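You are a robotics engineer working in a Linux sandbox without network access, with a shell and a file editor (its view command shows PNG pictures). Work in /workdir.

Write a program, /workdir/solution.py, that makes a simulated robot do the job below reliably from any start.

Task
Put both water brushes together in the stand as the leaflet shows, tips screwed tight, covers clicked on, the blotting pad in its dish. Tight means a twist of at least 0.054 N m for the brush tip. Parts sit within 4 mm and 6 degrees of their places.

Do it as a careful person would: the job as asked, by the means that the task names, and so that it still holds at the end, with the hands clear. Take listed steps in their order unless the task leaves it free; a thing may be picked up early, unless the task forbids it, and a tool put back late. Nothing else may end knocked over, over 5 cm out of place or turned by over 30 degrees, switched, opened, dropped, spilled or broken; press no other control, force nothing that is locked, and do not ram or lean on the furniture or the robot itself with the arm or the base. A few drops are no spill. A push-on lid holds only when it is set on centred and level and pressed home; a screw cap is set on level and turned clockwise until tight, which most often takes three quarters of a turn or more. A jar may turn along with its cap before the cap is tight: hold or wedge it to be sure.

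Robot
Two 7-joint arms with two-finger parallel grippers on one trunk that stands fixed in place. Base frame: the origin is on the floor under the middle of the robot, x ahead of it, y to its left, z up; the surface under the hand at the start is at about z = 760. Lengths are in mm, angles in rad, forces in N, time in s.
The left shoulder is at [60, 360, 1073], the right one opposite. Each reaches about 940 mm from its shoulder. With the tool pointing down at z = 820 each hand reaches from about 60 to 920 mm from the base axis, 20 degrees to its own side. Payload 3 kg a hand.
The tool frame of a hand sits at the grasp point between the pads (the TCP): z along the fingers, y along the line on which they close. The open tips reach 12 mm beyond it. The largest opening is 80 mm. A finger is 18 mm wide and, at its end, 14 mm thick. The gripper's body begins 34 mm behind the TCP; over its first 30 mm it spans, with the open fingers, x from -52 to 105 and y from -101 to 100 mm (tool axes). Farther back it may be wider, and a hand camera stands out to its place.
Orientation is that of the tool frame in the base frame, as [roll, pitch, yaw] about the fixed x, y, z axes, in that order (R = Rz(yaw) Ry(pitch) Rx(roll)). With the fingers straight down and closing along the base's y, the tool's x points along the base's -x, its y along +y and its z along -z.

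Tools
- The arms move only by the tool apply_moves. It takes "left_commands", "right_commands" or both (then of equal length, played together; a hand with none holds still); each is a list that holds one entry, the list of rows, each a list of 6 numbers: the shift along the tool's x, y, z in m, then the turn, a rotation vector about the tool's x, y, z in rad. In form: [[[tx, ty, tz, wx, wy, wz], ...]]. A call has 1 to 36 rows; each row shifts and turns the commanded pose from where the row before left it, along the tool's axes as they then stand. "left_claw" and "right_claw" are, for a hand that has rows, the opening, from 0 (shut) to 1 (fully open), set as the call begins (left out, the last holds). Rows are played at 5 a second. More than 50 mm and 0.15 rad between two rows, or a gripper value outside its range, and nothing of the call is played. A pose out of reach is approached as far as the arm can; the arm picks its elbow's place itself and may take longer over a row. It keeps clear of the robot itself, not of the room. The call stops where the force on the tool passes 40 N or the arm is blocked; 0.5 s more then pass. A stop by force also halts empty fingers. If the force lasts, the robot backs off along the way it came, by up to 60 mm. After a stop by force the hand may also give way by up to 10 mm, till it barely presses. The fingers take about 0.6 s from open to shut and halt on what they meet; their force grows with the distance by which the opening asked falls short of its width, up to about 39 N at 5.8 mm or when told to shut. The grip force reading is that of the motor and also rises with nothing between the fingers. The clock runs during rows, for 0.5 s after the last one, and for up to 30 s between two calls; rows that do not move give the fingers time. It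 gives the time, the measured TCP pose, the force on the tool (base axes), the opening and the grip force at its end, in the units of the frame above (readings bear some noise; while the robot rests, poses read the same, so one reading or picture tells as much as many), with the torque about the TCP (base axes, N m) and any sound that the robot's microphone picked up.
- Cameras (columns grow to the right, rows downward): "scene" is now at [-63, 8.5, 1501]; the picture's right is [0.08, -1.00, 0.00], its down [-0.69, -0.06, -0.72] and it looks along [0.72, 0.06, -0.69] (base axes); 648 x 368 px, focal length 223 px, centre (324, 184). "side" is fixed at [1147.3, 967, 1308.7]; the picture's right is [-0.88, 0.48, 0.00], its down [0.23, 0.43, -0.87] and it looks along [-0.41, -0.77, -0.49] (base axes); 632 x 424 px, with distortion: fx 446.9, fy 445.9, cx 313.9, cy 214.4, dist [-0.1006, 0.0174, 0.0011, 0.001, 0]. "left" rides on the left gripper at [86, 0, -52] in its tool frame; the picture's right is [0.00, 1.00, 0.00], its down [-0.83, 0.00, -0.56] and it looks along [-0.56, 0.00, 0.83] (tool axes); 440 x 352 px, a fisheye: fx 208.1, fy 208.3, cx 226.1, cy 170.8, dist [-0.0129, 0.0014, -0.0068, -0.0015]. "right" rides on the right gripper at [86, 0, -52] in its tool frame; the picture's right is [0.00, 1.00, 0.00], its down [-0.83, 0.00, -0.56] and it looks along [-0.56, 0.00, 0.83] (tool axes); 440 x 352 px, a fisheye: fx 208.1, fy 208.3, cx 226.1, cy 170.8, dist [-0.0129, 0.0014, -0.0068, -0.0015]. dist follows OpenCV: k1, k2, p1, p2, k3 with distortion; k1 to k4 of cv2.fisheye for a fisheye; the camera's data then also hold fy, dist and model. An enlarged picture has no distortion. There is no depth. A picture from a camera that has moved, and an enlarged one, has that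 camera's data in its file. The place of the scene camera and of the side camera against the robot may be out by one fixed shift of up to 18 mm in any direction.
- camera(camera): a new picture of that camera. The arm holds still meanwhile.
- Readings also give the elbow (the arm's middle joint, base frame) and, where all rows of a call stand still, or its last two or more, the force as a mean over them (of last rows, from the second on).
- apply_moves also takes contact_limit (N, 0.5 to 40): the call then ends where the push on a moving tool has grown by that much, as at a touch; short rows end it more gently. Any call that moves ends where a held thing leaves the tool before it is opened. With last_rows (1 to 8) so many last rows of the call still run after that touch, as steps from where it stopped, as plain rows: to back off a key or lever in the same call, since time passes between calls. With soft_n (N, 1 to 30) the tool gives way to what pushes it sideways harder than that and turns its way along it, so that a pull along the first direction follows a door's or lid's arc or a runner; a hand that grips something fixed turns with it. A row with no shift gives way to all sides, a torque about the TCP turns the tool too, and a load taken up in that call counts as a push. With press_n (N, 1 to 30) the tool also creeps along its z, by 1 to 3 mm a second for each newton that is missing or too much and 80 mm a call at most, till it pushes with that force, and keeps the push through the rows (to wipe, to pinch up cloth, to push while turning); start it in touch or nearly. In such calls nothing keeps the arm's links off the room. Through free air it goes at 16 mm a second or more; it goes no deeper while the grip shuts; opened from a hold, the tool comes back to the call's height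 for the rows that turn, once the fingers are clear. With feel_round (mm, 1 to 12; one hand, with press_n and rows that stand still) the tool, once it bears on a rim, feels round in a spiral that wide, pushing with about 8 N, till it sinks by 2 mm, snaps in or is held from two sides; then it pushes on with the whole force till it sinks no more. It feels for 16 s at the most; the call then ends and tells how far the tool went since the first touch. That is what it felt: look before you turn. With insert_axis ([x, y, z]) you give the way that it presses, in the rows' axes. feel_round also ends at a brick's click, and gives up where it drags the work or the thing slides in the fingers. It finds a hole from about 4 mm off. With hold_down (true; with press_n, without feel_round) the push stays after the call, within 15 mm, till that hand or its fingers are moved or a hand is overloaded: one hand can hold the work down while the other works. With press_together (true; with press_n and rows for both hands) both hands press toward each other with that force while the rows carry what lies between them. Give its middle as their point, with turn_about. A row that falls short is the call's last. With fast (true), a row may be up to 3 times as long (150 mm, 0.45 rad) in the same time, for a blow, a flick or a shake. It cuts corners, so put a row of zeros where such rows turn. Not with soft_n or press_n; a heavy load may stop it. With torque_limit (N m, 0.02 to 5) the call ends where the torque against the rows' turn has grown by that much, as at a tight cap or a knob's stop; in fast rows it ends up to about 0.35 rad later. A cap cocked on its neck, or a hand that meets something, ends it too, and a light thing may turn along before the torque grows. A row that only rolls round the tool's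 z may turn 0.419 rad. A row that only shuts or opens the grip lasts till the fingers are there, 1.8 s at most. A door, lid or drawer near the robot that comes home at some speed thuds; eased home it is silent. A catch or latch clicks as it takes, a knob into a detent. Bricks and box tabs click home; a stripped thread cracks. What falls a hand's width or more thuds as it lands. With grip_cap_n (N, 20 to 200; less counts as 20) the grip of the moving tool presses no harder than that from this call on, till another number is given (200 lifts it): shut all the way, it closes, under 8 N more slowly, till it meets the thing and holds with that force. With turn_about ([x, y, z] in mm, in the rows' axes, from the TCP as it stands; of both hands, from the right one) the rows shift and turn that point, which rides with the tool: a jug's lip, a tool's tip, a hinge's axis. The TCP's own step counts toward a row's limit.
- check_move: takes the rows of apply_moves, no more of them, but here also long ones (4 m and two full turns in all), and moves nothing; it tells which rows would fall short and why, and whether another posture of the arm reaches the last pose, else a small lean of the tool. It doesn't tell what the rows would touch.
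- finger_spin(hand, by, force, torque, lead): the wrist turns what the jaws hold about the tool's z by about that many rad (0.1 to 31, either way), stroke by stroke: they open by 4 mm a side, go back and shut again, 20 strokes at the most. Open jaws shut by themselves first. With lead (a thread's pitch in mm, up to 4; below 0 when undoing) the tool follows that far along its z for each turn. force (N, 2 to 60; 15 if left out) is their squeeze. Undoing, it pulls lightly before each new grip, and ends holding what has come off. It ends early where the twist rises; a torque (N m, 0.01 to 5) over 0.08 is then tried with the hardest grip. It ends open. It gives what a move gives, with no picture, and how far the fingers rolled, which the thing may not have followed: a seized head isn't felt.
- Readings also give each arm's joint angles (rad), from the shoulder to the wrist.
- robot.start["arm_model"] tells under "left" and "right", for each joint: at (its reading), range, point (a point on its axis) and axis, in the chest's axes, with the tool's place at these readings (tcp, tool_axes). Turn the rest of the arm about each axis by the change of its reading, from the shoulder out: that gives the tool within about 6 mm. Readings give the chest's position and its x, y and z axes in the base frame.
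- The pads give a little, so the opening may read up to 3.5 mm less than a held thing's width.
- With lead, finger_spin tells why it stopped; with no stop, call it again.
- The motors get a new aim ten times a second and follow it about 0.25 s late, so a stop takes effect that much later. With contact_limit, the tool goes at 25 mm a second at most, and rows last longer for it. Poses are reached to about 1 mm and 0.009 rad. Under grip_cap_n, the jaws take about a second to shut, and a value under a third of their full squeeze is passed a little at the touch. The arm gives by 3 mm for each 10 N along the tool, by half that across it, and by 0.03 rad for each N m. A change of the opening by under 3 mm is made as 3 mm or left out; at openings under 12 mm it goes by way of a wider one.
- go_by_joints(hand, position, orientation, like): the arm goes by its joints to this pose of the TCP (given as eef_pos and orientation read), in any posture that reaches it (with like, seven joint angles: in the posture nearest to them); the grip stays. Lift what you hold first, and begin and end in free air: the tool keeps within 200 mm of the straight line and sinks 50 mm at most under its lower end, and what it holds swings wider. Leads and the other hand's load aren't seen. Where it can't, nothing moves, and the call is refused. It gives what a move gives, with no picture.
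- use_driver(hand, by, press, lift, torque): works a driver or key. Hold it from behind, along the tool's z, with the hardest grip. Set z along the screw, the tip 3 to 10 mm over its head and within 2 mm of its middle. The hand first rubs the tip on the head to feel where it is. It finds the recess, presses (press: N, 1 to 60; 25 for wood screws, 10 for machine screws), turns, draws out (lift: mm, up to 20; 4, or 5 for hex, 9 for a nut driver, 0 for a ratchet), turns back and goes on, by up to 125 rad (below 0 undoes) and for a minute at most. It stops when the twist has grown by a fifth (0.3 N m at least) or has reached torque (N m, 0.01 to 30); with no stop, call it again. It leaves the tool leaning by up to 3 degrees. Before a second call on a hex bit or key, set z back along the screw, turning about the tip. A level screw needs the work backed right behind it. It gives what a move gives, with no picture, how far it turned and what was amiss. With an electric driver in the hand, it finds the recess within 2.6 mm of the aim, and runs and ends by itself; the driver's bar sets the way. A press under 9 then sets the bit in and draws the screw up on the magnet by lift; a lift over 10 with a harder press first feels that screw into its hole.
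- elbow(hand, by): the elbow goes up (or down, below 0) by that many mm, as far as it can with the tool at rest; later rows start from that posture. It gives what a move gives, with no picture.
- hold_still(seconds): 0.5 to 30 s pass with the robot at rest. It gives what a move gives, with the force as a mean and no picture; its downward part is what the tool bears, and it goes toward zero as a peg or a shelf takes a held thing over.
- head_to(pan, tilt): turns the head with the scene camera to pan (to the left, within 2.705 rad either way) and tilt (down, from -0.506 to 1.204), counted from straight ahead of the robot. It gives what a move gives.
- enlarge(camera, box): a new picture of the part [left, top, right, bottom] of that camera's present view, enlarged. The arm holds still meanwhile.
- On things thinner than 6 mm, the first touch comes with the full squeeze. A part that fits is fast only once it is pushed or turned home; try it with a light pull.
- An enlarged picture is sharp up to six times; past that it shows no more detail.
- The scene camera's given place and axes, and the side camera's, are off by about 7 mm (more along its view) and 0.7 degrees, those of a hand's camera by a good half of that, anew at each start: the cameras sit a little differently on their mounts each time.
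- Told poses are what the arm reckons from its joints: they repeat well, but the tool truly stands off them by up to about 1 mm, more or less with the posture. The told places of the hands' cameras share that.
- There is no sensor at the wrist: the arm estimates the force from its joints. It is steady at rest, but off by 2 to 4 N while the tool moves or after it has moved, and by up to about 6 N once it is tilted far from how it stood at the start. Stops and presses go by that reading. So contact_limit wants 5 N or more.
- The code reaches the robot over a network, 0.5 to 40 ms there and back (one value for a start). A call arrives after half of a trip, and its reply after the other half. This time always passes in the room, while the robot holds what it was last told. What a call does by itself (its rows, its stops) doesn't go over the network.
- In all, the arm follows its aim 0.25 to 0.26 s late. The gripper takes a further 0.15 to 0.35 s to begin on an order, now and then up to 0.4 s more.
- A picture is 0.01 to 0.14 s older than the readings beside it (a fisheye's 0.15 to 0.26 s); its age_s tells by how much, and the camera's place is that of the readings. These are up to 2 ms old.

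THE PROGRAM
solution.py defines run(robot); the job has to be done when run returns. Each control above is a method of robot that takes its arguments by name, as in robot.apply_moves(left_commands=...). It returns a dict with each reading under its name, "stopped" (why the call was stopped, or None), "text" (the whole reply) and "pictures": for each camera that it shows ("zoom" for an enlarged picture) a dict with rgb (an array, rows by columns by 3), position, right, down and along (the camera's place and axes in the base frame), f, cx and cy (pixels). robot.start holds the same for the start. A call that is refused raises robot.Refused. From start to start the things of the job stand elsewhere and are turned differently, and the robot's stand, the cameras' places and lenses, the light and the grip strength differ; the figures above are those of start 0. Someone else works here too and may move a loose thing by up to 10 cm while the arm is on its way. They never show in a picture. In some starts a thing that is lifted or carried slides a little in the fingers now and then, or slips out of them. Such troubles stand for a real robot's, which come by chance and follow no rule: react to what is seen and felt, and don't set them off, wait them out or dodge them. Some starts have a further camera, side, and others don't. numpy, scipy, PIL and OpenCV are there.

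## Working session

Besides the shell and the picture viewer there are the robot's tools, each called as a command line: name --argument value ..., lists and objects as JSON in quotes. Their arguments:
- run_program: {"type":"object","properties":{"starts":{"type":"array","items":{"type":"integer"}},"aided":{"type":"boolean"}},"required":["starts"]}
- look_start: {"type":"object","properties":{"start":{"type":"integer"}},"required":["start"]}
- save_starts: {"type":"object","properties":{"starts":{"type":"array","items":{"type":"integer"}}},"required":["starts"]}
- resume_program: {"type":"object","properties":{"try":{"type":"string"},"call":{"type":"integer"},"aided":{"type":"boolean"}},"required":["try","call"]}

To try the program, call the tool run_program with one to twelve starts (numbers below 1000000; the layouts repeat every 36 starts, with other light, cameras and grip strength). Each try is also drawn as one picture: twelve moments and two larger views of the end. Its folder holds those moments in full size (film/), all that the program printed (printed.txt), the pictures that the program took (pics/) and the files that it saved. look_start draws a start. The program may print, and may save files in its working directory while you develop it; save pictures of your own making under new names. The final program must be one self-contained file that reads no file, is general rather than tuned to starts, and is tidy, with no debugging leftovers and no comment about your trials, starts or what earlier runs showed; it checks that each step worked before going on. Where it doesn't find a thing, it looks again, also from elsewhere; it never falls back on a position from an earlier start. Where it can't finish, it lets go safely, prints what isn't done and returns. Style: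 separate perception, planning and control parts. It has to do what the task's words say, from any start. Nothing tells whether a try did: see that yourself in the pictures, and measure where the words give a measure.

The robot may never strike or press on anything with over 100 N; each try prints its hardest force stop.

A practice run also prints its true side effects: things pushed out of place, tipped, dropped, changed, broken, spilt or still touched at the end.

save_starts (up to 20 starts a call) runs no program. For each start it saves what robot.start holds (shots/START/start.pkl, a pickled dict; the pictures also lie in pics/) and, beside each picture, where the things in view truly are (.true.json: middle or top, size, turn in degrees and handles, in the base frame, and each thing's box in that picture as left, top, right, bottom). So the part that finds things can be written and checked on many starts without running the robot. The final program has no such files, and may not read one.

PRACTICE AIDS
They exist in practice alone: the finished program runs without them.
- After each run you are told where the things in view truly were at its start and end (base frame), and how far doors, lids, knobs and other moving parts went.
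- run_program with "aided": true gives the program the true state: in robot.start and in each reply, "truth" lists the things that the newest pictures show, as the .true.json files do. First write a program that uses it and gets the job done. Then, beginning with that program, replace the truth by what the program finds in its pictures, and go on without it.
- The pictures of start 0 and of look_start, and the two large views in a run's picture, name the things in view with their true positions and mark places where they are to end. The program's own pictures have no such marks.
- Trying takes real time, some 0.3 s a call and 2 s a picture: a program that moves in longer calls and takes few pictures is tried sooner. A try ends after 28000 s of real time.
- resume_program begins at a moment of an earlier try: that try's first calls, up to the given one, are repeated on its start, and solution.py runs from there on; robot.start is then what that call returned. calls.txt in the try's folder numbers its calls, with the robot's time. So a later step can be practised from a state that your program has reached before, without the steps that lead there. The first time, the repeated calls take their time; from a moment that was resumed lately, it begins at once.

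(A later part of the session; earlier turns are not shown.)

run_program --starts '[137,119,123,24,21,7,14,16]' --aided true

```text
start 137: the program ran to its end; ended at 1424 s after 949 calls; force stops 0; side effects: none; picture: runs/047_start137/film.png
truly, at the start (base frame, mm): blotting pad middle [627.0, 67.0, 777.0], turned 76.0 degrees; brush barrel middle [740.0, 179.0, 780.0], turned 180.0 degrees; brush barrel middle [740.0, -120.0, 780.0], turned 0.0 degrees; brush tip middle [598.0, -93.0, 768.0], turned 141.0 degrees; brush cover middle [806.0, 140.0, 768.0], turned -19.0 degrees; brush tip middle [657.0, -17.0, 772.0], turned 124.0 degrees; brush cover middle [598.0, -176.0, 770.0], turned -134.0 degrees; water brush leaflet middle [693.0, 546.0, 893.0], turned -84.0 degrees; brush stand middle [730.0, 26.0, 783.0], turned -90.0 degrees; project board middle [700.0, 30.0, 770.0], turned -90.0 degrees; blue card middle [885.0, 385.0, 760.0], its own corners [[826.0, 422.0, 760.0], [831.0, 340.0, 760.0], [944.0, 348.0, 760.0], [939.0, 430.0, 760.0]], 100% lying open; water brush middle [864.0, 81.0, 772.0], turned 146.0 degrees
truly, at the end (base frame, mm): blotting pad middle [731.0, -23.0, 785.0], turned 90.0 degrees; brush barrel middle [730.0, 80.0, 821.0], turned 92.0 degrees; brush barrel middle [730.0, 29.0, 821.0], turned 92.0 degrees; brush tip middle [730.0, 80.0, 889.0], turned 17.0 degrees; brush cover middle [730.0, 80.0, 901.0], turned 45.0 degrees; brush tip middle [730.0, 29.0, 889.0], turned 168.0 degrees; brush cover middle [730.0, 29.0, 901.0], turned 169.0 degrees; water brush leaflet middle [693.0, 546.0, 893.0], turned -84.0 degrees
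truly, parts that move: embossing folder turns from 0 (shut) to 104 (open) degrees: -0 at the start, -0 to -0 on the way, -0 at the end
Done.
setbacks 0 cpu 87

start 119: the program ran to its end; ended at 1448 s after 962 calls; force stops 0; side effects: none; picture: runs/047_start119/film.png
truly, at the start (base frame, mm): blotting pad middle [640.0, 30.0, 777.0], turned -90.0 degrees; brush barrel middle [740.0, 180.0, 780.0], turned 180.0 degrees; brush barrel middle [740.0, -120.0, 780.0], turned 0.0 degrees; brush tip middle [650.0, -54.0, 772.0], turned -162.0 degrees; brush cover middle [624.0, 161.0, 773.0], turned 55.0 degrees; brush tip middle [656.0, -118.0, 772.0], turned -43.0 degrees; brush cover middle [624.0, -15.0, 773.0], turned 71.0 degrees; water brush leaflet middle [693.0, 520.0, 893.0], turned -83.0 degrees; sponge middle [880.0, -325.0, 776.0]; blank white card middle [867.0, -166.0, 765.0], its own corners [[825.0, -222.0, 765.0], [907.0, -223.0, 765.0], [909.0, -110.0, 765.0], [827.0, -109.0, 765.0]], 100% lying open; brush stand middle [730.0, 27.0, 783.0], turned -90.0 degrees; project board middle [700.0, 30.0, 770.0], turned -90.0 degrees
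truly, at the end (base frame, mm): blotting pad middle [730.0, -23.0, 785.0], turned -90.0 degrees; brush barrel middle [730.0, 80.0, 821.0], turned 92.0 degrees; brush barrel middle [730.0, 30.0, 821.0], turned 92.0 degrees; brush tip middle [730.0, 80.0, 889.0], turned -167.0 degrees; brush cover middle [730.0, 80.0, 901.0], turned 177.0 degrees; brush tip middle [730.0, 30.0, 889.0], turned -143.0 degrees; brush cover middle [730.0, 30.0, 901.0], turned -165.0 degrees; water brush leaflet middle [693.0, 520.0, 893.0], turned -83.0 degrees
truly, parts that move: embossing folder turns from 0 (shut) to 104 (open) degrees: -0 at the start, -0 to -0 on the way, -0 at the end
Done.
setbacks 0 cpu 83

start 123: the program ran to its end; ended at 1317 s after 873 calls; force stops 0; side effects: none; picture: runs/047_start123/film.png
truly, at the start (base frame, mm): blotting pad middle [619.0, -113.0, 777.0], turned 16.0 degrees; brush barrel middle [740.0, 79.0, 780.0], turned 180.0 degrees; brush barrel middle [740.0, -220.0, 780.0], turned 0.0 degrees; brush tip middle [696.0, 138.0, 772.0], turned 129.0 degrees; brush cover middle [802.0, -96.0, 770.0], turned 54.0 degrees; brush tip middle [669.0, -240.0, 772.0], turned 153.0 degrees; brush cover middle [675.0, -341.0, 768.0], turned -113.0 degrees; water brush leaflet middle [662.0, 403.0, 893.0], turned -90.0 degrees; brush stand middle [730.0, -74.0, 783.0], turned -90.0 degrees; pen cap middle [903.0, 154.0, 771.0], turned 72.0 degrees; project board middle [700.0, -70.0, 770.0], turned -90.0 degrees; blue card middle [885.0, 285.0, 760.0], its own corners [[826.0, 322.0, 760.0], [831.0, 240.0, 760.0], [944.0, 248.0, 760.0], [939.0, 330.0, 760.0]], 100% lying open; water brush middle [864.0, -19.0, 772.0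], turned 146.0 degrees; harbour brush pen middle [939.0, 130.0, 770.0], turned -105.0 degrees; brush head middle [920.0, 22.0, 772.0], turned 149.0 degrees; lagoon brush pen middle [956.0, 137.0, 770.0], turned 72.0 degrees
truly, at the end (base frame, mm): blotting pad middle [730.0, -123.0, 785.0], turned -90.0 degrees; brush barrel middle [730.0, -21.0, 821.0], turned 92.0 degrees; brush barrel middle [730.0, -70.0, 821.0], turned 91.0 degrees; brush tip middle [730.0, -21.0, 889.0], turned -166.0 degrees; brush cover middle [730.0, -21.0, 901.0], turned -164.0 degrees; brush tip middle [730.0, -70.0, 889.0], turned -150.0 degrees; brush cover middle [730.0, -70.0, 901.0], turned -147.0 degrees; water brush leaflet middle [662.0, 403.0, 893.0], turned -90.0 degrees
Done.
setbacks 0 cpu 83

start 24: the program ran to its end; ended at 1536 s after 1030 calls; force stops 0; side effects: none; picture: runs/047_start24/film.png
truly, at the start (base frame, mm): blotting pad middle [579.0, -63.0, 777.0], turned 48.0 degrees; brush barrel middle [690.0, 179.0, 780.0], turned 180.0 degrees; brush barrel middle [690.0, -120.0, 780.0], turned 0.0 degrees; brush tip middle [635.0, -155.0, 772.0], turned -143.0 degrees; brush cover middle [555.0, 206.0, 772.0], turned 178.0 degrees; brush tip middle [643.0, -82.0, 772.0], turned 148.0 degrees; brush cover middle [762.0, 61.0, 768.0], turned 171.0 degrees; brush stand middle [680.0, 26.0, 783.0], turned -90.0 degrees; project board middle [650.0, 30.0, 770.0], turned -90.0 degrees; water brush leaflet middle [637.0, 548.0, 893.0], turned -92.0 degrees; sponge middle [830.0, -325.0, 776.0]; pen cap middle [836.0, 246.0, 771.0], turned -105.0 degrees; water brush middle [814.0, 81.0, 772.0], turned 146.0 degrees; pen cap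 middle [846.0, 200.0, 771.0], turned -103.0 degrees; blank white card middle [817.0, -166.0, 765.0], its own corners [[775.0, -222.0, 765.0], [857.0, -223.0, 765.0], [859.0, -110.0, 765.0], [777.0, -109.0, 765.0]], 100% lying open; pen cap middle [853.0, 254.0, 771.0], turned 72.0 degrees
truly, at the end (base frame, mm): blotting pad middle [681.0, -24.0, 785.0], turned 90.0 degrees; brush barrel middle [681.0, 80.0, 821.0], turned 90.0 degrees; brush barrel middle [681.0, 30.0, 821.0], turned 90.0 degrees; brush tip middle [681.0, 80.0, 889.0], turned 168.0 degrees; brush cover middle [681.0, 80.0, 901.0], turned -167.0 degrees; brush tip middle [681.0, 30.0, 889.0], turned -178.0 degrees; brush cover middle [681.0, 30.0, 901.0], turned -12.0 degrees; water brush leaflet middle [637.0, 548.0, 893.0], turned -92.0 degrees
truly, parts that move: embossing folder turns from 0 (shut) to 104 (open) degrees: -0 at the start, -0 to -0 on the way, -0 at the end; press bed slides from 0 (shut) to 235 (open) mm: 0 at the start, 0 to 0 on the way, 0 at the end
Done.
setbacks 0 cpu 107

start 21: the program ran to its end; ended at 1264 s after 790 calls; force stops 0; side effects: none; picture: runs/047_start21/film.png
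truly, at the start (base frame, mm): blotting pad middle [598.0, 110.0, 777.0], turned -72.0 degrees; brush barrel middle [690.0, 179.0, 780.0], turned 180.0 degrees; brush barrel middle [690.0, -120.0, 780.0], turned 0.0 degrees; brush tip middle [595.0, 267.0, 766.0], turned 89.0 degrees; brush cover middle [743.0, 100.0, 773.0], turned -33.0 degrees; brush tip middle [555.0, -60.0, 770.0], turned -174.0 degrees; brush cover middle [735.0, -92.0, 774.0], turned 10.0 degrees; water brush leaflet middle [627.0, 497.0, 893.0], turned -90.0 degrees; sponge middle [830.0, -325.0, 776.0]; blank white card middle [817.0, -166.0, 765.0], its own corners [[775.0, -222.0, 765.0], [857.0, -223.0, 765.0], [859.0, -110.0, 765.0], [777.0, -109.0, 765.0]], 100% lying open; brush stand middle [680.0, 26.0, 783.0], turned -90.0 degrees; project board middle [650.0, 30.0, 770.0], turned -90.0 degrees
truly, at the end (base frame, mm): blotting pad middle [680.0, -23.0, 785.0], turned 180.0 degrees; brush barrel middle [680.0, 80.0, 821.0], turned 90.0 degrees; brush barrel middle [681.0, 30.0, 821.0], turned 90.0 degrees; brush tip middle [565.0, 275.0, 766.0], turned 69.0 degrees; brush cover middle [743.0, 100.0, 773.0], turned -33.0 degrees; brush tip middle [555.0, -60.0, 770.0], turned -170.0 degrees; brush cover middle [735.0, -92.0, 774.0], turned 10.0 degrees; water brush leaflet middle [627.0, 497.0, 893.0], turned -90.0 degrees
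truly, parts that move: embossing folder turns from 0 (shut) to 104 (open) degrees: -0 at the start, -0 to -0 on the way, -0 at the end; press bed slides from 0 (shut) to 235 (open) mm: 0 at the start, 0 to 0 on the way, 0 at the end
Giving up: the blue tip cannot be reached.
Not done: blue tip, orange tip, blue cover, orange cover.
setbacks 14 cpu 405

start 7: the program ran to its end; ended at 1485 s after 994 calls; force stops 0; side effects: none; picture: runs/047_start7/film.png
truly, at the start (base frame, mm): blotting pad middle [598.0, -151.0, 775.0], turned 154.0 degrees; brush barrel middle [740.0, 129.0, 780.0], turned 180.0 degrees; brush barrel middle [740.0, -170.0, 780.0], turned 0.0 degrees; brush tip middle [703.0, 208.0, 770.0], turned 105.0 degrees; brush cover middle [619.0, 65.0, 773.0], turned -63.0 degrees; brush tip middle [596.0, 99.0, 766.0], turned -154.0 degrees; brush cover middle [618.0, -91.0, 773.0], turned 1.0 degrees; brush stand middle [730.0, -24.0, 783.0], turned -90.0 degrees; project board middle [700.0, -20.0, 770.0], turned -90.0 degrees; water brush leaflet middle [670.0, 477.0, 893.0], turned -91.0 degrees; water brush middle [864.0, 31.0, 772.0], turned 146.0 degrees; brush head middle [920.0, 72.0, 772.0], turned 149.0 degrees; blue card middle [885.0, 335.0, 760.0], its own corners [[826.0, 372.0, 760.0], [831.0, 290.0, 760.0], [944.0, 298.0, 760.0], [939.0, 380.0, 760.0]], 100% lying open; harbour brush pen middle [939.0, 180.0, 770.0], turned -105.0 degrees; melon brush pen middle [949.0, 136.0, 770.0], turned -103.0 degrees; lagoon brush pen middle [956.0, 187.0, 770.0], turned 72.0 degrees
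truly, at the end (base frame, mm): blotting pad middle [730.0, -73.0, 785.0], turned 180.0 degrees; brush barrel middle [730.0, 31.0, 821.0], turned 90.0 degrees; brush barrel middle [730.0, -19.0, 821.0], turned 90.0 degrees; brush tip middle [730.0, 31.0, 889.0], turned -173.0 degrees; brush cover middle [730.0, 31.0, 901.0], turned 165.0 degrees; brush tip middle [730.0, -19.0, 889.0], turned -167.0 degrees; brush cover middle [730.0, -19.0, 901.0], turned 15.0 degrees; water brush leaflet middle [670.0, 477.0, 893.0], turned -91.0 degrees
Done.
setbacks 1 cpu 93

start 14: the program ran to its end; ended at 2590 s after 2002 calls; force stops 0; side effects: wb orange tip on the floor; picture: runs/047_start14/film.png
truly, at the start (base frame, mm): blotting pad middle [514.0, 144.0, 777.0], turned 0.0 degrees; brush barrel middle [640.0, 230.0, 780.0], turned 180.0 degrees; brush barrel middle [640.0, -70.0, 780.0], turned 0.0 degrees; brush tip middle [596.0, 183.0, 772.0], turned -1.0 degrees; brush cover middle [526.0, 0.0, 773.0], turned 3.0 degrees; brush tip middle [499.0, 265.0, 770.0], turned -175.0 degrees; brush cover middle [541.0, 48.0, 773.0], turned -15.0 degrees; water brush leaflet middle [623.0, 593.0, 893.0], turned -90.0 degrees; blank white card middle [767.0, -116.0, 765.0], its own corners [[725.0, -172.0, 765.0], [807.0, -173.0, 765.0], [809.0, -60.0, 765.0], [727.0, -59.0, 765.0]], 100% lying open; sponge middle [780.0, -275.0, 776.0]; blue card middle [785.0, 435.0, 760.0], its own corners [[726.0, 472.0, 760.0], [731.0, 390.0, 760.0], [844.0, 398.0, 760.0], [839.0, 480.0, 760.0]], 100% lying open; brush stand middle [630.0, 77.0, 783.0], turned -90.0 degrees; project board middle [600.0, 80.0, 770.0], turned -90.0 degrees; harbour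 brush pen middle [838.0, 280.0, 770.0], turned -105.0 degrees; gift box lid middle [785.0, 580.0, 788.0], turned -94.0 degrees; ink mixing dish middle [905.0, -235.0, 773.0], turned -90.0 degrees
truly, at the end (base frame, mm): blotting pad middle [630.0, 27.0, 785.0], turned -90.0 degrees; brush barrel middle [630.0, 130.0, 821.0], turned 89.0 degrees; brush barrel middle [631.0, 80.0, 821.0], turned 90.0 degrees; brush tip middle [630.0, 130.0, 889.0], turned 178.0 degrees; brush cover middle [526.0, 0.0, 773.0], turned 3.0 degrees; brush tip middle [381.0, 608.0, 6.0], turned -163.0 degrees; brush cover middle [541.0, 48.0, 773.0], turned -15.0 degrees; water brush leaflet middle [623.0, 593.0, 893.0], turned -90.0 degrees
truly, parts that move: embossing folder turns from 0 (shut) to 104 (open) degrees: -0 at the start, -0 to -0 on the way, -0 at the end; press bed slides from 0 (shut) to 235 (open) mm: 0 at the start, 0 to 0 on the way, 0 at the end; press crank turns from 0 (shut) to 360 (open) degrees: 0 at the start, 0 to 0 on the way, 0 at the end
solution.py", line 2680, in persist
    return step(*arguments)
  File "solution.py", line 2688, in fit
    self.seat(part)
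    ~~~~~~~~~^^^^^^
  File "solution.py", line 2549, in seat
    self.fetch(part)
    ~~~~~~~~~~^^^^^^
  File "solution.py", line 2833, in fetch
    _fetch(s,p); m=MODE.get('s')
    ~~~~~~^^^^^
  File "solution.py", line 2439, in fetch
    self.locate(part)
    ~~~~~~~~~~~^^^^^^
  File "solution.py", line 2108, in locate
    self.search(part)
    ~~~~~~~~~~~^^^^^^
  File "solution.py", line 2793, in g
    t=time.process_time(); r=f(self,*a,**k)
                             ~^^^^^^^^^^^^^
  File "solution.py", line 2060, in search
    if any(self.aim_camera(arm, target, slant, (260, 330), home) for slant in slants):
       ~~~^^^^^^^^^^^^^^^^^^^^^^^^^^^^^^^^^^^^^^^^^^^^^^^^^^^^^^^^^^^^^^^^^^^^^^^^^^^
  File "solution.py", line 2060, in <genexpr>
    if any(self.aim_camera(arm, target, slant, (260, 330), home) for slant in slants):
           ~~~~~~~~~~~~~~~^^^^^^^^^^^^^^^^^^^^^^^^^^^^^^^^^^^^^^
  File "solution.py", line 1940, in aim_camera
    if any(self.travel(arm, [joints], goal, alone) for _, joints, goal in options[:3]):
       ~~~^^^^^^^^^^^^^^^^^^^^^^^^^^^^^^^^^^^^^^^^^^^^^^^^^^^^^^^^^^^^^^^^^^^^^^^^^^^^
  File "solution.py", line 1940, in <genexpr>
    if any(self.travel(arm, [joints], goal, alone) for _, joints, goal in options[:3]):
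           ~~~~~~~~~~~^^^^^^^^^^^^^^^^^^^^^^^^^^^^
  File "solution.py", line 1899, in travel
    self.rest(self.other(arm))
    ~~~~~~~~~^^^^^^^^^^^^^^^^^
  File "solution.py", line 1919, in rest
    for arm in [arm for arm in arms if not self.travel(arm, [arm.planner.rest], alone=False)]:
                                           ~~~~~~~~~~~^^^^^^^^^^^^^^^^^^^^^^^^^^^^^^^^^^^^^^
  File "solution.py", line 1908, in travel
    if all(arm.swing(step) for step in steps) and arm.swing(joints, goal):
                                                  ~~~~~~~~~^^^^^^^^^^^^^^
  File "solution.py", line 1772, in swing
    reply = self.link.call('go_by_joints', hand=self.side, position=goal[:3, 3].tolist(), like=joints.tolist(),
                           orientation=roll_pitch_yaw(goal[:3, :3]))
  File "solution.py", line 2750, in call
    if NOW['n']>2000 and 'finish' not in [f.name for f in traceback.extract_stack()]: raise RuntimeError('budget')
                                                                                      ^^^^^^^^^^^^^^^^^^^^^^^^^^^^
RuntimeError: budget

setbacks 10 cpu 142

start 16: the program ran to its end; ended at 1252 s after 879 calls; force stops 0; side effects: none; picture: runs/047_start16/film.png
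truly, at the start (base frame, mm): blotting pad middle [683.0, -280.0, 777.0], turned -128.0 degrees; brush barrel middle [790.0, 30.0, 780.0], turned -180.0 degrees; brush barrel middle [790.0, -270.0, 780.0], turned 0.0 degrees; brush tip middle [635.0, -102.0, 766.0], turned -44.0 degrees; brush cover middle [688.0, -194.0, 774.0], turned 21.0 degrees; brush tip middle [667.0, -37.0, 772.0], turned 139.0 degrees; brush cover middle [838.0, -257.0, 774.0], turned -21.0 degrees
truly, at the end (base frame, mm): blotting pad middle [780.0, -174.0, 785.0], turned 0.0 degrees; brush barrel middle [780.0, -70.0, 821.0], turned 89.0 degrees; brush barrel middle [780.0, -120.0, 821.0], turned 90.0 degrees; brush tip middle [692.0, -39.0, 794.0], turned -48.0 degrees; brush cover middle [688.0, -192.0, 774.0], turned 91.0 degrees; brush tip middle [666.0, -38.0, 772.0], turned 176.0 degrees; brush cover middle [865.0, -257.0, 768.0], turned -180.0 degrees
stress 16
Giving up: the blue tip cannot be reached.
Not done: blue tip, orange tip, blue cover, orange cover.
setbacks 15 cpu 156
```

```bash
cd /workdir; cat /tmp/m2.txt | cut -c1-200; for s in 21 16; do echo == $s; grep -E "TAKE|Setback|close_on|shove|STOP [^f]|DROP|heard|fit (trial|last_look) blue tip.*sup (0.[6-9]|1)" runs/047_start$s/trace.txt | cut -c1-200 | head -32; done
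```

```text
31  cpu 27 sw 522 mpadR1 otip*L6b2.1 bbarL0 obarR0 btipL4 otipR1 bcov*L3 bcovR1 ocovR1 | Done.
33  cpu 23 sw 516 mpadR0 bbarL3 obarR0 btipR5 otipL1 bcov*L7 bcovR1 ocov*R4 ocovR1 | Done.
35  cpu 24 sw 538 mpadR0 bbar*L-0 bbarR2 obarR0 btipL4 otip*L7 otipR1 bcovR0 ocovR0 | Done.
== 21
[127 148s] TAKE magenta pad fetch right bite 10.0 off [ 0.  -0.  24.5] toolz [-0. -0. -1.] open 54 cost 0.0/1.0 way [ 0.  0. 45.]
[146 178s] close_on right magenta pad w 39.4 F 19.8 dz 0.1 
[309 378s] TAKE blue barrel fetch left bite 9.0 off [ 1.99  0.   50.24] toolz [-0.99 -0.   -0.12] open 27 cost 0.3/2.0 way [ 0.  0. 45.]
[321 398s] close_on left blue barrel w 16.5 F 20.8 dz 0.6 
[387 478s] TAKE orange barrel fetch right bite 9.0 off [ 1.94  0.   50.48] toolz [-0.97  0.   -0.24] open 27 cost 0.1/1.2 way [ 0.  0. 45.]
[398 496s] close_on right orange barrel w 16.5 F 20.2 dz 0.2 
[464 576s]  fit trial blue tip [595.31 267.41 765.89] hd -177 tilt 100.6 sup 0.97 cov 0.82 d [-0.68  0.59 -0.38] [ 2.88 -0.6   0.05]  true [-0.31 -0.41  0.11] yaw 89.0 tilt 101
[464 576s] choose_shove blue tip left bite 1.8 off [ -2.43  -0.57 -60.99] toolz [-0.95  0.25  0.2 ] open 80 cost 3.6/18.8 way [  0. -60.  34.] push [-31.12  -4.89   0.  ] cpu 76.0
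[486 642s] shove blue tip [576.57 263.06 768.43] 
[509 670s]  fit trial blue tip [565.16 275.52 765.52] hd 166 tilt 99.9 sup 0.93 cov 0.79 d [-0.32  0.78 -1.09] [0.98 0.06 0.01]  true [-0.16 -0.52  0.48] yaw 69.0 tilt 100
[509 670s] choose_shove blue tip None cpu 18.4
[509 670s] Setback: the blue tip cannot be reached.
[534 720s]  fit trial blue tip [565.   275.67 765.66] hd 166 tilt 100.6 sup 0.89 cov 0.80 d [-0.82  0.89  0.44] [ 0.89 -0.62 -0.  ]  true [ 0.   -0.67  0.34] yaw 69.0 tilt 100
[534 720s] choose_shove blue tip None cpu 17.8
[534 720s] Setback: the blue tip cannot be reached.
[559 771s]  fit trial blue tip [565.07 275.55 766.04] hd 166 tilt 100.2 sup 0.88 cov 0.80 d [-0.67  0.72  0.08] [ 0.84 -0.23  0.01]  true [-0.07 -0.55 -0.04] yaw 69.0 tilt 100
[559 771s] choose_shove blue tip None cpu 19.2
[559 771s] Setback: the blue tip cannot be reached.
[584 823s]  fit trial blue tip [565.16 275.53 765.69] hd 166 tilt 100.1 sup 0.93 cov 0.81 d [-1.34  0.76  0.21] [ 0.6  -0.11  0.  ]  true [-0.16 -0.53  0.31] yaw 69.0 tilt 100
[584 823s] choose_shove blue tip None cpu 18.0
[584 823s] Setback: the blue tip cannot be reached.
[609 875s]  fit trial blue tip [565.17 275.47 766.11] hd 166 tilt 100.5 sup 0.89 cov 0.80 d [-0.45  0.82  0.15] [ 0.88 -0.51  0.01]  true [-0.17 -0.47 -0.11] yaw 69.0 tilt 100
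[609 875s] choose_shove blue tip None cpu 17.7
[609 875s] Setback: the blue tip cannot be reached.
[634 926s]  fit trial blue tip [565.12 275.43 765.88] hd 166 tilt 100.1 sup 0.90 cov 0.80 d [-1.26  0.72  0.33] [ 0.7  -0.05  0.  ]  true [-0.12 -0.43  0.12] yaw 69.0 tilt 100
[634 926s] choose_shove blue tip None cpu 17.8
[634 926s] Setback: the blue tip cannot be reached.
[634 926s] Setback: the blue tip cannot be reached.
[659 976s]  fit trial blue tip [565.22 275.43 765.96] hd 166 tilt 100.1 sup 0.91 cov 0.80 d [-0.86  0.84  0.13] [ 0.7  -0.12  0.01]  true [-0.22 -0.43  0.04] yaw 69.0 tilt 100
[659 976s] choose_shove blue tip None cpu 18.7
[659 976s] Setback: the blue tip cannot be reached.
[684 1027s]  fit trial blue tip [565.11 275.52 765.89] hd 166 tilt 100.1 sup 0.88 cov 0.80 d [-0.13  0.49 -0.39] [ 0.51 -0.15  0.01]  true [-0.11 -0.52  0.11] yaw 69.0 tilt 100
== 16
[123 149s] TAKE magenta pad fetch right bite 10.0 off [-0.   0.  24.5] toolz [ 0.  0. -1.] open 54 cost 0.0/1.2 way [ 0.  0. 45.]
[140 173s] close_on right magenta pad w 39.5 F 18.5 dz 0.0 
[239 300s] TAKE blue barrel fetch left bite 9.0 off [ 1.94 -0.   50.48] toolz [-0.97 -0.   -0.24] open 27 cost 0.1/2.8 way [ 0.  0. 45.]
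[253 322s] close_on left blue barrel w 16.4 F 18.2 dz 0.1 
[340 430s] TAKE orange barrel fetch right bite 9.0 off [ 1.94 -0.   50.48] toolz [-0.97  0.   -0.24] open 27 cost 0.1/2.4 way [ 0.  0. 45.]
[351 448s] close_on right orange barrel w 16.4 F 19.9 dz 0.2 
[363 465s] DROP orange barrel
[368 480s] Setback: stress drop.
[393 512s] TAKE orange barrel shift left bite 8.2 off [-3.28  0.   46.29] toolz [ 0.82 -0.   -0.57] open 27 cost 2.8/3.9 way [ 0.    0.   83.71]
[411 542s] close_on left orange barrel w 16.6 F 20.2 dz -0.3 
[453 600s] TAKE orange barrel fetch right bite 4.7 off [ 7.22 -0.   50.89] toolz [-0.99 -0.   -0.12] open 27 cost 1.0/2.6 way [ 0.  0. 45.]
[470 625s] close_on right orange barrel w 16.4 F 17.5 dz 0.2 
[534 707s]  fit trial blue tip [ 635.44 -101.4   765.48] hd 54 tilt 99.9 sup 0.89 cov 0.81 d [-0.99  0.06  0.38] [1.82 0.13 0.02]  true [-0.44 -0.6   0.52] yaw -44.0 tilt 101
[534 707s] TAKE blue tip fetch left bite 6.5 off [ 5.5  -0.03 10.  ] toolz [-1.    0.01 -0.  ] open 26 cost 0.9/2.5 way [ 0.  0. 45.]
[548 728s]  fit last_look blue tip [ 635.36 -101.57  765.24] hd 54 tilt 100.9 sup 0.94 cov 0.87 d [-0.31  0.04 -0.1 ] [ 0.   -1.01  0.  ]  true [-0.36 -0.43  0.76] yaw -44.0 tilt 101
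[555 739s] close_on left blue tip w 15.3 F 18.2 dz -0.3 
[567 754s] DROP blue tip
[573 774s] Setback: stress drop.
[598 804s]  fit trial blue tip [689.99 -33.4  794.3 ] hd 0 tilt 0.0 sup 0.91 cov 0.66 d [5.51 4.3  7.36] [0. 0. 0.]  true [ 0.01 -0.6  -0.3 ] yaw -48.0 tilt 0
[598 804s] choose_shove blue tip None cpu 4.5
[598 804s] TAKE blue tip shift left bite 2.2 off [-2.78 -0.29 24.87] toolz [ 0.69  0.07 -0.72] open 32 cost 15.5/16.1 way [ 0.    0.   67.13]
[612 831s]  fit last_look blue tip [690.84 -33.25 794.09] hd -118 tilt 0.2 sup 0.85 cov 0.88 d [-0.88 -0.2  -0.21] [-0.21  0.11  0.  ]  true [-0.84 -0.75 -0.09] yaw -48.0 tilt 0
[617 841s] close_on left blue tip w 15.3 F 20.2 dz -1.7 
[618 844s] Setback: there is no place to lay the blue tip.
[648 892s]  fit trial blue tip [691.71 -38.58 794.11] hd 0 tilt 0.0 sup 0.92 cov 0.65 d [5.22 4.11 7.17] [0. 0. 0.]  true [ 0.29 -0.42 -0.11] yaw -48.0 tilt 0
[648 892s] choose_shove blue tip None cpu 4.2
[648 892s] Setback: the blue tip cannot be reached.
[673 929s]  fit trial blue tip [692.01 -38.33 794.07] hd 0 tilt 0.0 sup 0.89 cov 0.66 d [ 2.25  2.2  -0.04] [0. 0. 0.]  true [-0.01 -0.67 -0.07] yaw -48.0 tilt 0
[673 929s] choose_shove blue tip None 
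[673 929s] Setback: the blue tip cannot be reached.
[698 967s]  fit trial blue tip [691.94 -38.45 794.36] hd 0 tilt 0.0 sup 0.71 cov 0.65 d [1.88 1.82 0.29] [0. 0. 0.]  true [ 0.06 -0.55 -0.36] yaw -48.0 tilt 0
[698 967s] choose_shove blue tip None cpu 4.1
```

```bash
cd /workdir && for s in 14 7; do echo == $s; grep -E "TAKE|Setback|close_on|shove|STOP [^f]|DROP|FOOL|heard|fit (trial|last_look) orange tip.*sup (0.[6-9]|1)" runs/047_start$s/trace.txt | cut -c1-200 | head -40; done
```

```text
== 14
[124 146s] TAKE magenta pad fetch right bite 10.0 off [ 0.  -0.  24.5] toolz [-0.  0. -1.] open 54 cost 0.0/1.0 way [ 0.  0. 45.]
[146 178s] close_on right magenta pad w 39.5 F 17.8 dz 0.4 
[326 396s] TAKE blue barrel fetch left bite 9.0 off [ 1.94 -0.   50.48] toolz [-0.97 -0.   -0.24] open 27 cost 0.1/1.7 way [ 0.  0. 45.]
[340 417s] close_on left blue barrel w 16.7 F 17.2 dz -0.2 
[353 433s] DROP blue barrel
[358 448s] Setback: stress drop.
[382 479s] TAKE blue barrel shift right bite 8.2 off [-3.28  0.   46.29] toolz [ 0.82 -0.   -0.57] open 27 cost 2.8/3.5 way [ 0.    0.   83.71]
[403 512s] close_on right blue barrel w 16.7 F 16.8 dz -0.4 
[446 569s] TAKE blue barrel fetch right bite 4.7 off [ 7.22  0.   50.89] toolz [-0.99 -0.   -0.12] open 27 cost 1.0/2.2 way [ 0.  0. 45.]
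[461 592s] close_on right blue barrel w 16.3 F 17.1 dz -0.0 
[541 686s] TAKE orange barrel fetch right bite 9.0 off [ 1.94  0.   50.48] toolz [-0.97 -0.   -0.24] open 27 cost 0.1/1.1 way [ 0.  0. 45.]
[553 704s] close_on right orange barrel w 16.3 F 17.1 dz 0.4 
[620 786s] TAKE blue tip fetch left bite 5.0 off [ 7.   -0.08 10.  ] toolz [-1.    0.01  0.  ] open 33 cost 5.1/6.5 way [ 0.  0. 45.]
[629 802s] close_on left blue tip w 15.6 F 18.3 dz 0.3 
[729 1027s]  fit trial orange tip [498.54 264.43 769.5 ] hd -152 tilt 108.6 sup 0.96 cov 0.98 d [-0.97  0.51 -0.24] [-2.35 -8.59 -0.02]  true [0.46 0.57 0.5 ] yaw -174.0 tilt 109
[729 1027s] TAKE orange tip fetch right bite 6.5 off [5.46 0.06 8.67] toolz [-0.99 -0.01 -0.12] open 26 cost 0.6/2.2 way [ 0.  0. 45.]
[743 1047s]  fit last_look orange tip [498.38 265.37 769.85] hd -152 tilt 109.2 sup 0.88 cov 0.93 d [ 0.08  1.   -0.28] [ 0.48 -0.58  0.  ]  true [ 0.62 -0.37  0.15] yaw -174.0 tilt 109
[750 1059s] close_on right orange tip w 15.6 F 18.6 dz 0.3 
[751 1060s] STOP apply_moves stopped in row 5 (right hand): the held thing left the tool; the commanded pose is now the measured one
[751 1060s] Setback: the right arm was stopped: stopped in row 5 (right hand): the held thing left the tool; the commanded pose is now the measured one.
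[752 1062s] heard: thud, thud, thud
[911 1256s] Setback: the orange tip was not found.
[1067 1446s] Setback: the orange tip was not found.
[1223 1637s] Setback: the orange tip was not found.
[1379 1827s] Setback: the orange tip was not found.
[1535 2022s] Setback: the orange tip was not found.
[1535 2022s] Setback: the orange tip was not found.
[1691 2211s] Setback: the orange tip was not found.
[1847 2403s] Setback: the orange tip was not found.
== 7
[151 174s] TAKE magenta pad fetch right bite 10.0 off [-0.   0.  24.5] toolz [ 0. -0. -1.] open 54 cost 0.0/1.0 way [ 0.  0. 45.]
[164 193s] close_on right magenta pad w 39.5 F 19.1 dz -0.2 
[248 289s]  fit trial orange tip [596.45  99.67 765.85] hd -82 tilt 99.6 sup 0.90 cov 0.98 d [-0.71 -0.95 -0.31] [0.17 0.43 0.  ]  true [-0.45 -0.67  0.15] yaw -154.0 tilt 100
[296 352s] TAKE blue barrel fetch left bite 9.0 off [ 1.94 -0.   50.48] toolz [-0.97  0.   -0.24] open 27 cost 0.1/1.5 way [ 0.  0. 45.]
[311 374s] close_on left blue barrel w 16.5 F 18.3 dz -0.1 
[377 453s] TAKE orange barrel fetch right bite 9.0 off [ 1.94 -0.   50.48] toolz [-0.97  0.   -0.24] open 27 cost 0.1/1.3 way [ 0.  0. 45.]
[392 476s] close_on right orange barrel w 16.5 F 18.2 dz -0.1 
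[460 559s] TAKE blue tip shift left bite 5.1 off [ 7.18 -0.81  9.11] toolz [-0.99  0.11  0.12] open 26 cost 1.7/6.5 way [ 0.  0. 45.]
[480 592s] close_on left blue tip w 15.5 F 20.3 dz 0.1 
[529 657s] TAKE blue tip fetch right bite 6.5 off [5.46 0.04 8.67] toolz [-0.99 -0.01 -0.12] open 26 cost 0.6/1.6 way [ 0.  0. 45.]
[547 688s] close_on right blue tip w 15.2 F 19.5 dz 0.1 
[637 907s]  fit trial orange tip [596.41  99.83 765.73] hd -82 tilt 99.6 sup 0.92 cov 0.98 d [-0.62 -0.62  0.23] [0.18 0.42 0.  ]  true [-0.41 -0.83  0.27] yaw -154.0 tilt 100
[637 907s] TAKE orange tip fetch right bite 3.2 off [8.67 1.21 8.93] toolz [-0.98 -0.14  0.12] open 26 cost 4.7/5.9 way [ 0.  0. 45.]
[650 927s]  fit last_look orange tip [595.91  99.34 765.55] hd -83 tilt 100.4 sup 0.83 cov 0.94 d [0.   0.53 0.45] [-0.18 -0.81  0.  ]  true [ 0.09 -0.34  0.45] yaw -154.0 tilt 100
[654 935s] close_on right orange tip w 15.2 F 17.0 dz -0.3 
[752 1161s] TAKE blue cover fetch right bite 6.5 off [ 5.5  0.  26. ] toolz [-1. -0.  0.] open 25 cost 0.9/2.0 way [ 0.  0. 45.]
[769 1188s] close_on right blue cover w 14.2 F 17.8 dz 0.7 
[802 1233s] heard: snap
[834 1271s] TAKE orange cover fetch right bite 6.5 off [ 5.5 -0.  26. ] toolz [-1.  0.  0.] open 25 cost 0.9/1.9 way [ 0.  0. 45.]
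[844 1284s] Setback: the orange cover is no longer where it was.
[869 1313s] TAKE orange cover shift right bite 9.0 off [ 5.96  0.73 24.  ] toolz [-0.99 -0.12  0.  ] open 56 cost 4.5/5.0 way [ 0.  0. 45.]
[888 1338s] close_on right orange cover w 47.8 F 18.1 dz 0.1 
[922 1384s] TAKE orange cover fetch right bite 6.5 off [ 5.46 -0.   26.67] toolz [-0.99  0.   -0.12] open 25 cost 0.4/1.3 way [ 0.  0. 45.]
[939 1408s] close_on right orange cover w 14.2 F 18.1 dz 0.6 
[972 1452s] heard: snap
```

```bash
cd /workdir && for f in $(grep -l "held thing left" runs/*/trace.txt); do echo "== $f  $(tail -2 $f | head -1 | cut -c1-80)"; grep -B6 -A4 "STOP.*held thing left" $f | grep -E "TAKE|close_on|STOP|heard|DROP|fit (trial|last)" | cut -c1-170; done 2>&1 | head -90; ls -d runs/*/ | wc -l; grep -l "Done\.\|Not done" runs/*/trace.txt | wc -l
```

```text
== runs/035_start44/trace.txt  [904 1364s] Done.
[123 144s] TAKE magenta pad fetch right bite 10.0 off [-0.  -0.  24.5] toolz [ 0.  0. -1.] open 54 cost 0.0/1.2 way [ 0.  0. 45.]
[139 164s]  fit last_look magenta pad [505.04 207.55 774.85] hd -178 tilt 16.3 sup 0.95 cov 0.96 d [-0.91  0.28 -1.07] [ 0.93 -0.15 -0.26]  
[143 173s] close_on right magenta pad w 39.2 F 25.2 dz 0.2 
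[160 192s] STOP apply_moves stopped in row 4 (right hand): the held thing left the tool; the commanded pose is now the measured one
== runs/041_start32/trace.txt  [1284 1988s] Done.
[689 945s]  fit trial blue tip [642.35  58.53 771.09] hd -14 tilt 100.6 sup 0.97 cov 0.94 d [-0.63 -0.67  0.77] [ 1.27 -0.62  0.01]  true [ 0.65 -0.53  0.91] yaw -110.0 t
[689 945s]  fit trial blue tip [614.56  68.33 772.57] hd 154 tilt 93.4 sup 0.37 cov 0.83 d [-0.33  0.72  3.34] [-11.21   6.47   0.08]  true [ 28.44 -10.33  -0.57] yaw -11
[689 945s] TAKE blue tip shift left bite 4.3 off [ 3.73 -0.02 -4.43] toolz [-0.93  0.    0.36] open 26 cost 4.2/4.7 way [ 0.  0. 45.]
[695 953s]  fit last_look blue tip [642.51  58.73 771.75] hd -13 tilt 100.7 sup 0.95 cov 0.89 d [ 0.69 -0.18 -0.01] [ 0.22 -0.09 -0.  ]  true [ 0.49 -0.73  0.25] yaw -110
[699 960s] close_on left blue tip w 15.2 F 17.2 dz -0.0 
[701 966s] STOP go_by_joints stopped (left hand): the held thing left the tool; the commanded pose is now the measured one
== runs/041_start37/trace.txt  [1177 1876s] Done.
[268 365s]  fit trial blue cover [857.41  78.13 767.74] hd -66 tilt 90.1 sup 0.99 cov 0.87 d [-2.11 -0.6  -0.17] [ 1.03 -0.06 -0.  ] open 0.80 true [-0.41 -0.13  0.26] ya
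[268 365s]  fit trial blue cover [856.96  79.11 767.67] hd 114 tilt 89.4 sup 0.87 cov 0.87 d [-2.18  0.56  1.25] [1.01 0.55 0.01] open -0.80 true [ 0.04 -1.11  0.33] yaw 
[268 365s] TAKE blue cover shift left bite 0.8 off [12.86  0.56 11.55] toolz [-0.96 -0.04  0.26] open 33 cost 24.5/27.7 way [ 0.  0. 45.]
[280 404s]  fit last_look blue cover [856.63  78.51 768.42] hd -67 tilt 90.1 sup 0.96 cov 0.78 d [ 0.68  0.56 -0.66] [-0.25 -0.02  0.  ] open 0.80 true [ 0.37 -0.51 -0.42
[287 417s] STOP apply_moves stopped in row 8 (left hand): the held thing left the tool; the commanded pose is now the measured one
== runs/042_start7/trace.txt  
[835 1266s]  fit trial orange cover [617.52 -91.1  773.4 ] hd -90 tilt 90.0 sup 0.93 cov 0.97 d [-1.81 -0.57 -0.84] [-0.13 -0.03 -0.  ] open 1.59 true [0.48 0.1  0.6 ] ya
[835 1266s]  fit trial orange cover [617.52 -90.17 773.36] hd 90 tilt 90.1 sup 0.84 cov 0.97 d [-1.85  0.57  1.77] [-0.07 -0.11  0.  ] open -1.41 true [ 0.48 -0.83  0.64]
[835 1266s] TAKE orange cover fetch right bite 6.5 off [ 5.5  0.  26. ] toolz [-1. -0. -0.] open 25 cost 0.9/1.9 way [ 0.  0. 45.]
[844 1277s]  fit last_look orange cover [617.66 -91.62 774.35] hd -90 tilt 90.3 sup 0.99 cov 0.91 d [ 0.85 -0.14  0.52] [ 0.08 -0.24  0.  ] open 0.77 true [ 0.34  0.62 -0
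[851 1288s] close_on right orange cover w 14.2 F 16.4 dz 0.4 
[854 1293s] STOP go_by_joints stopped (right hand): the held thing left the tool; the commanded pose is now the measured one
[855 1295s] heard: thud
== runs/043_start133/trace.txt  [1114 1660s] Done.
[317 398s]  fit trial orange tip [714.    28.85 772.1 ] hd -144 tilt 99.7 sup 0.95 cov 0.98 d [-1.45 -1.1  -2.01] [-1.41  0.31  0.  ]  
[317 398s]  fit trial orange tip [737.27  45.34 772.49] hd 35 tilt 97.3 sup 0.55 cov 0.82 d [-0.33  1.28  5.18] [-2.57  2.66 -0.04]  
[317 398s] TAKE orange tip shift left bite 5.2 off [6.96 0.65 9.61] toolz [-0.99 -0.09  0.06] open 40 cost 4.6/5.2 way [ 0.  0. 45.]
[322 406s]  fit last_look orange tip [714.22  28.87 772.44] hd -144 tilt 99.2 sup 0.92 cov 0.98 d [ 0.19 -0.04 -0.25] [ 0.3   0.49 -0.  ]  
[326 414s] close_on left orange tip w 15.2 F 18.9 dz 0.4 
[327 415s] STOP apply_moves stopped in row 6 (left hand): the held thing left the tool; the commanded pose is now the measured one
== runs/047_start14/trace.txt  
[729 1027s]  fit trial orange tip [498.54 264.43 769.5 ] hd -152 tilt 108.6 sup 0.96 cov 0.98 d [-0.97  0.51 -0.24] [-2.35 -8.59 -0.02]  true [0.46 0.57 0.5 ] yaw -174.0 
[729 1027s]  fit trial orange tip [522.84 278.26 771.86] hd 30 tilt 92.2 sup 0.39 cov 0.86 d [-1.64 -0.9   3.39] [-0.14  7.85  0.03]  true [-23.84 -13.26  -1.86] yaw -174
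[729 1027s] TAKE orange tip fetch right bite 6.5 off [5.46 0.06 8.67] toolz [-0.99 -0.01 -0.12] open 26 cost 0.6/2.2 way [ 0.  0. 45.]
[743 1047s]  fit last_look orange tip [498.38 265.37 769.85] hd -152 tilt 109.2 sup 0.88 cov 0.93 d [ 0.08  1.   -0.28] [ 0.48 -0.58  0.  ]  true [ 0.62 -0.37  0.15] yaw 
[750 1059s] close_on right orange tip w 15.6 F 18.6 dz 0.3 
[751 1060s] STOP apply_moves stopped in row 5 (right hand): the held thing left the tool; the commanded pose is now the measured one
[752 1062s] heard: thud, thud, thud
155
71
```

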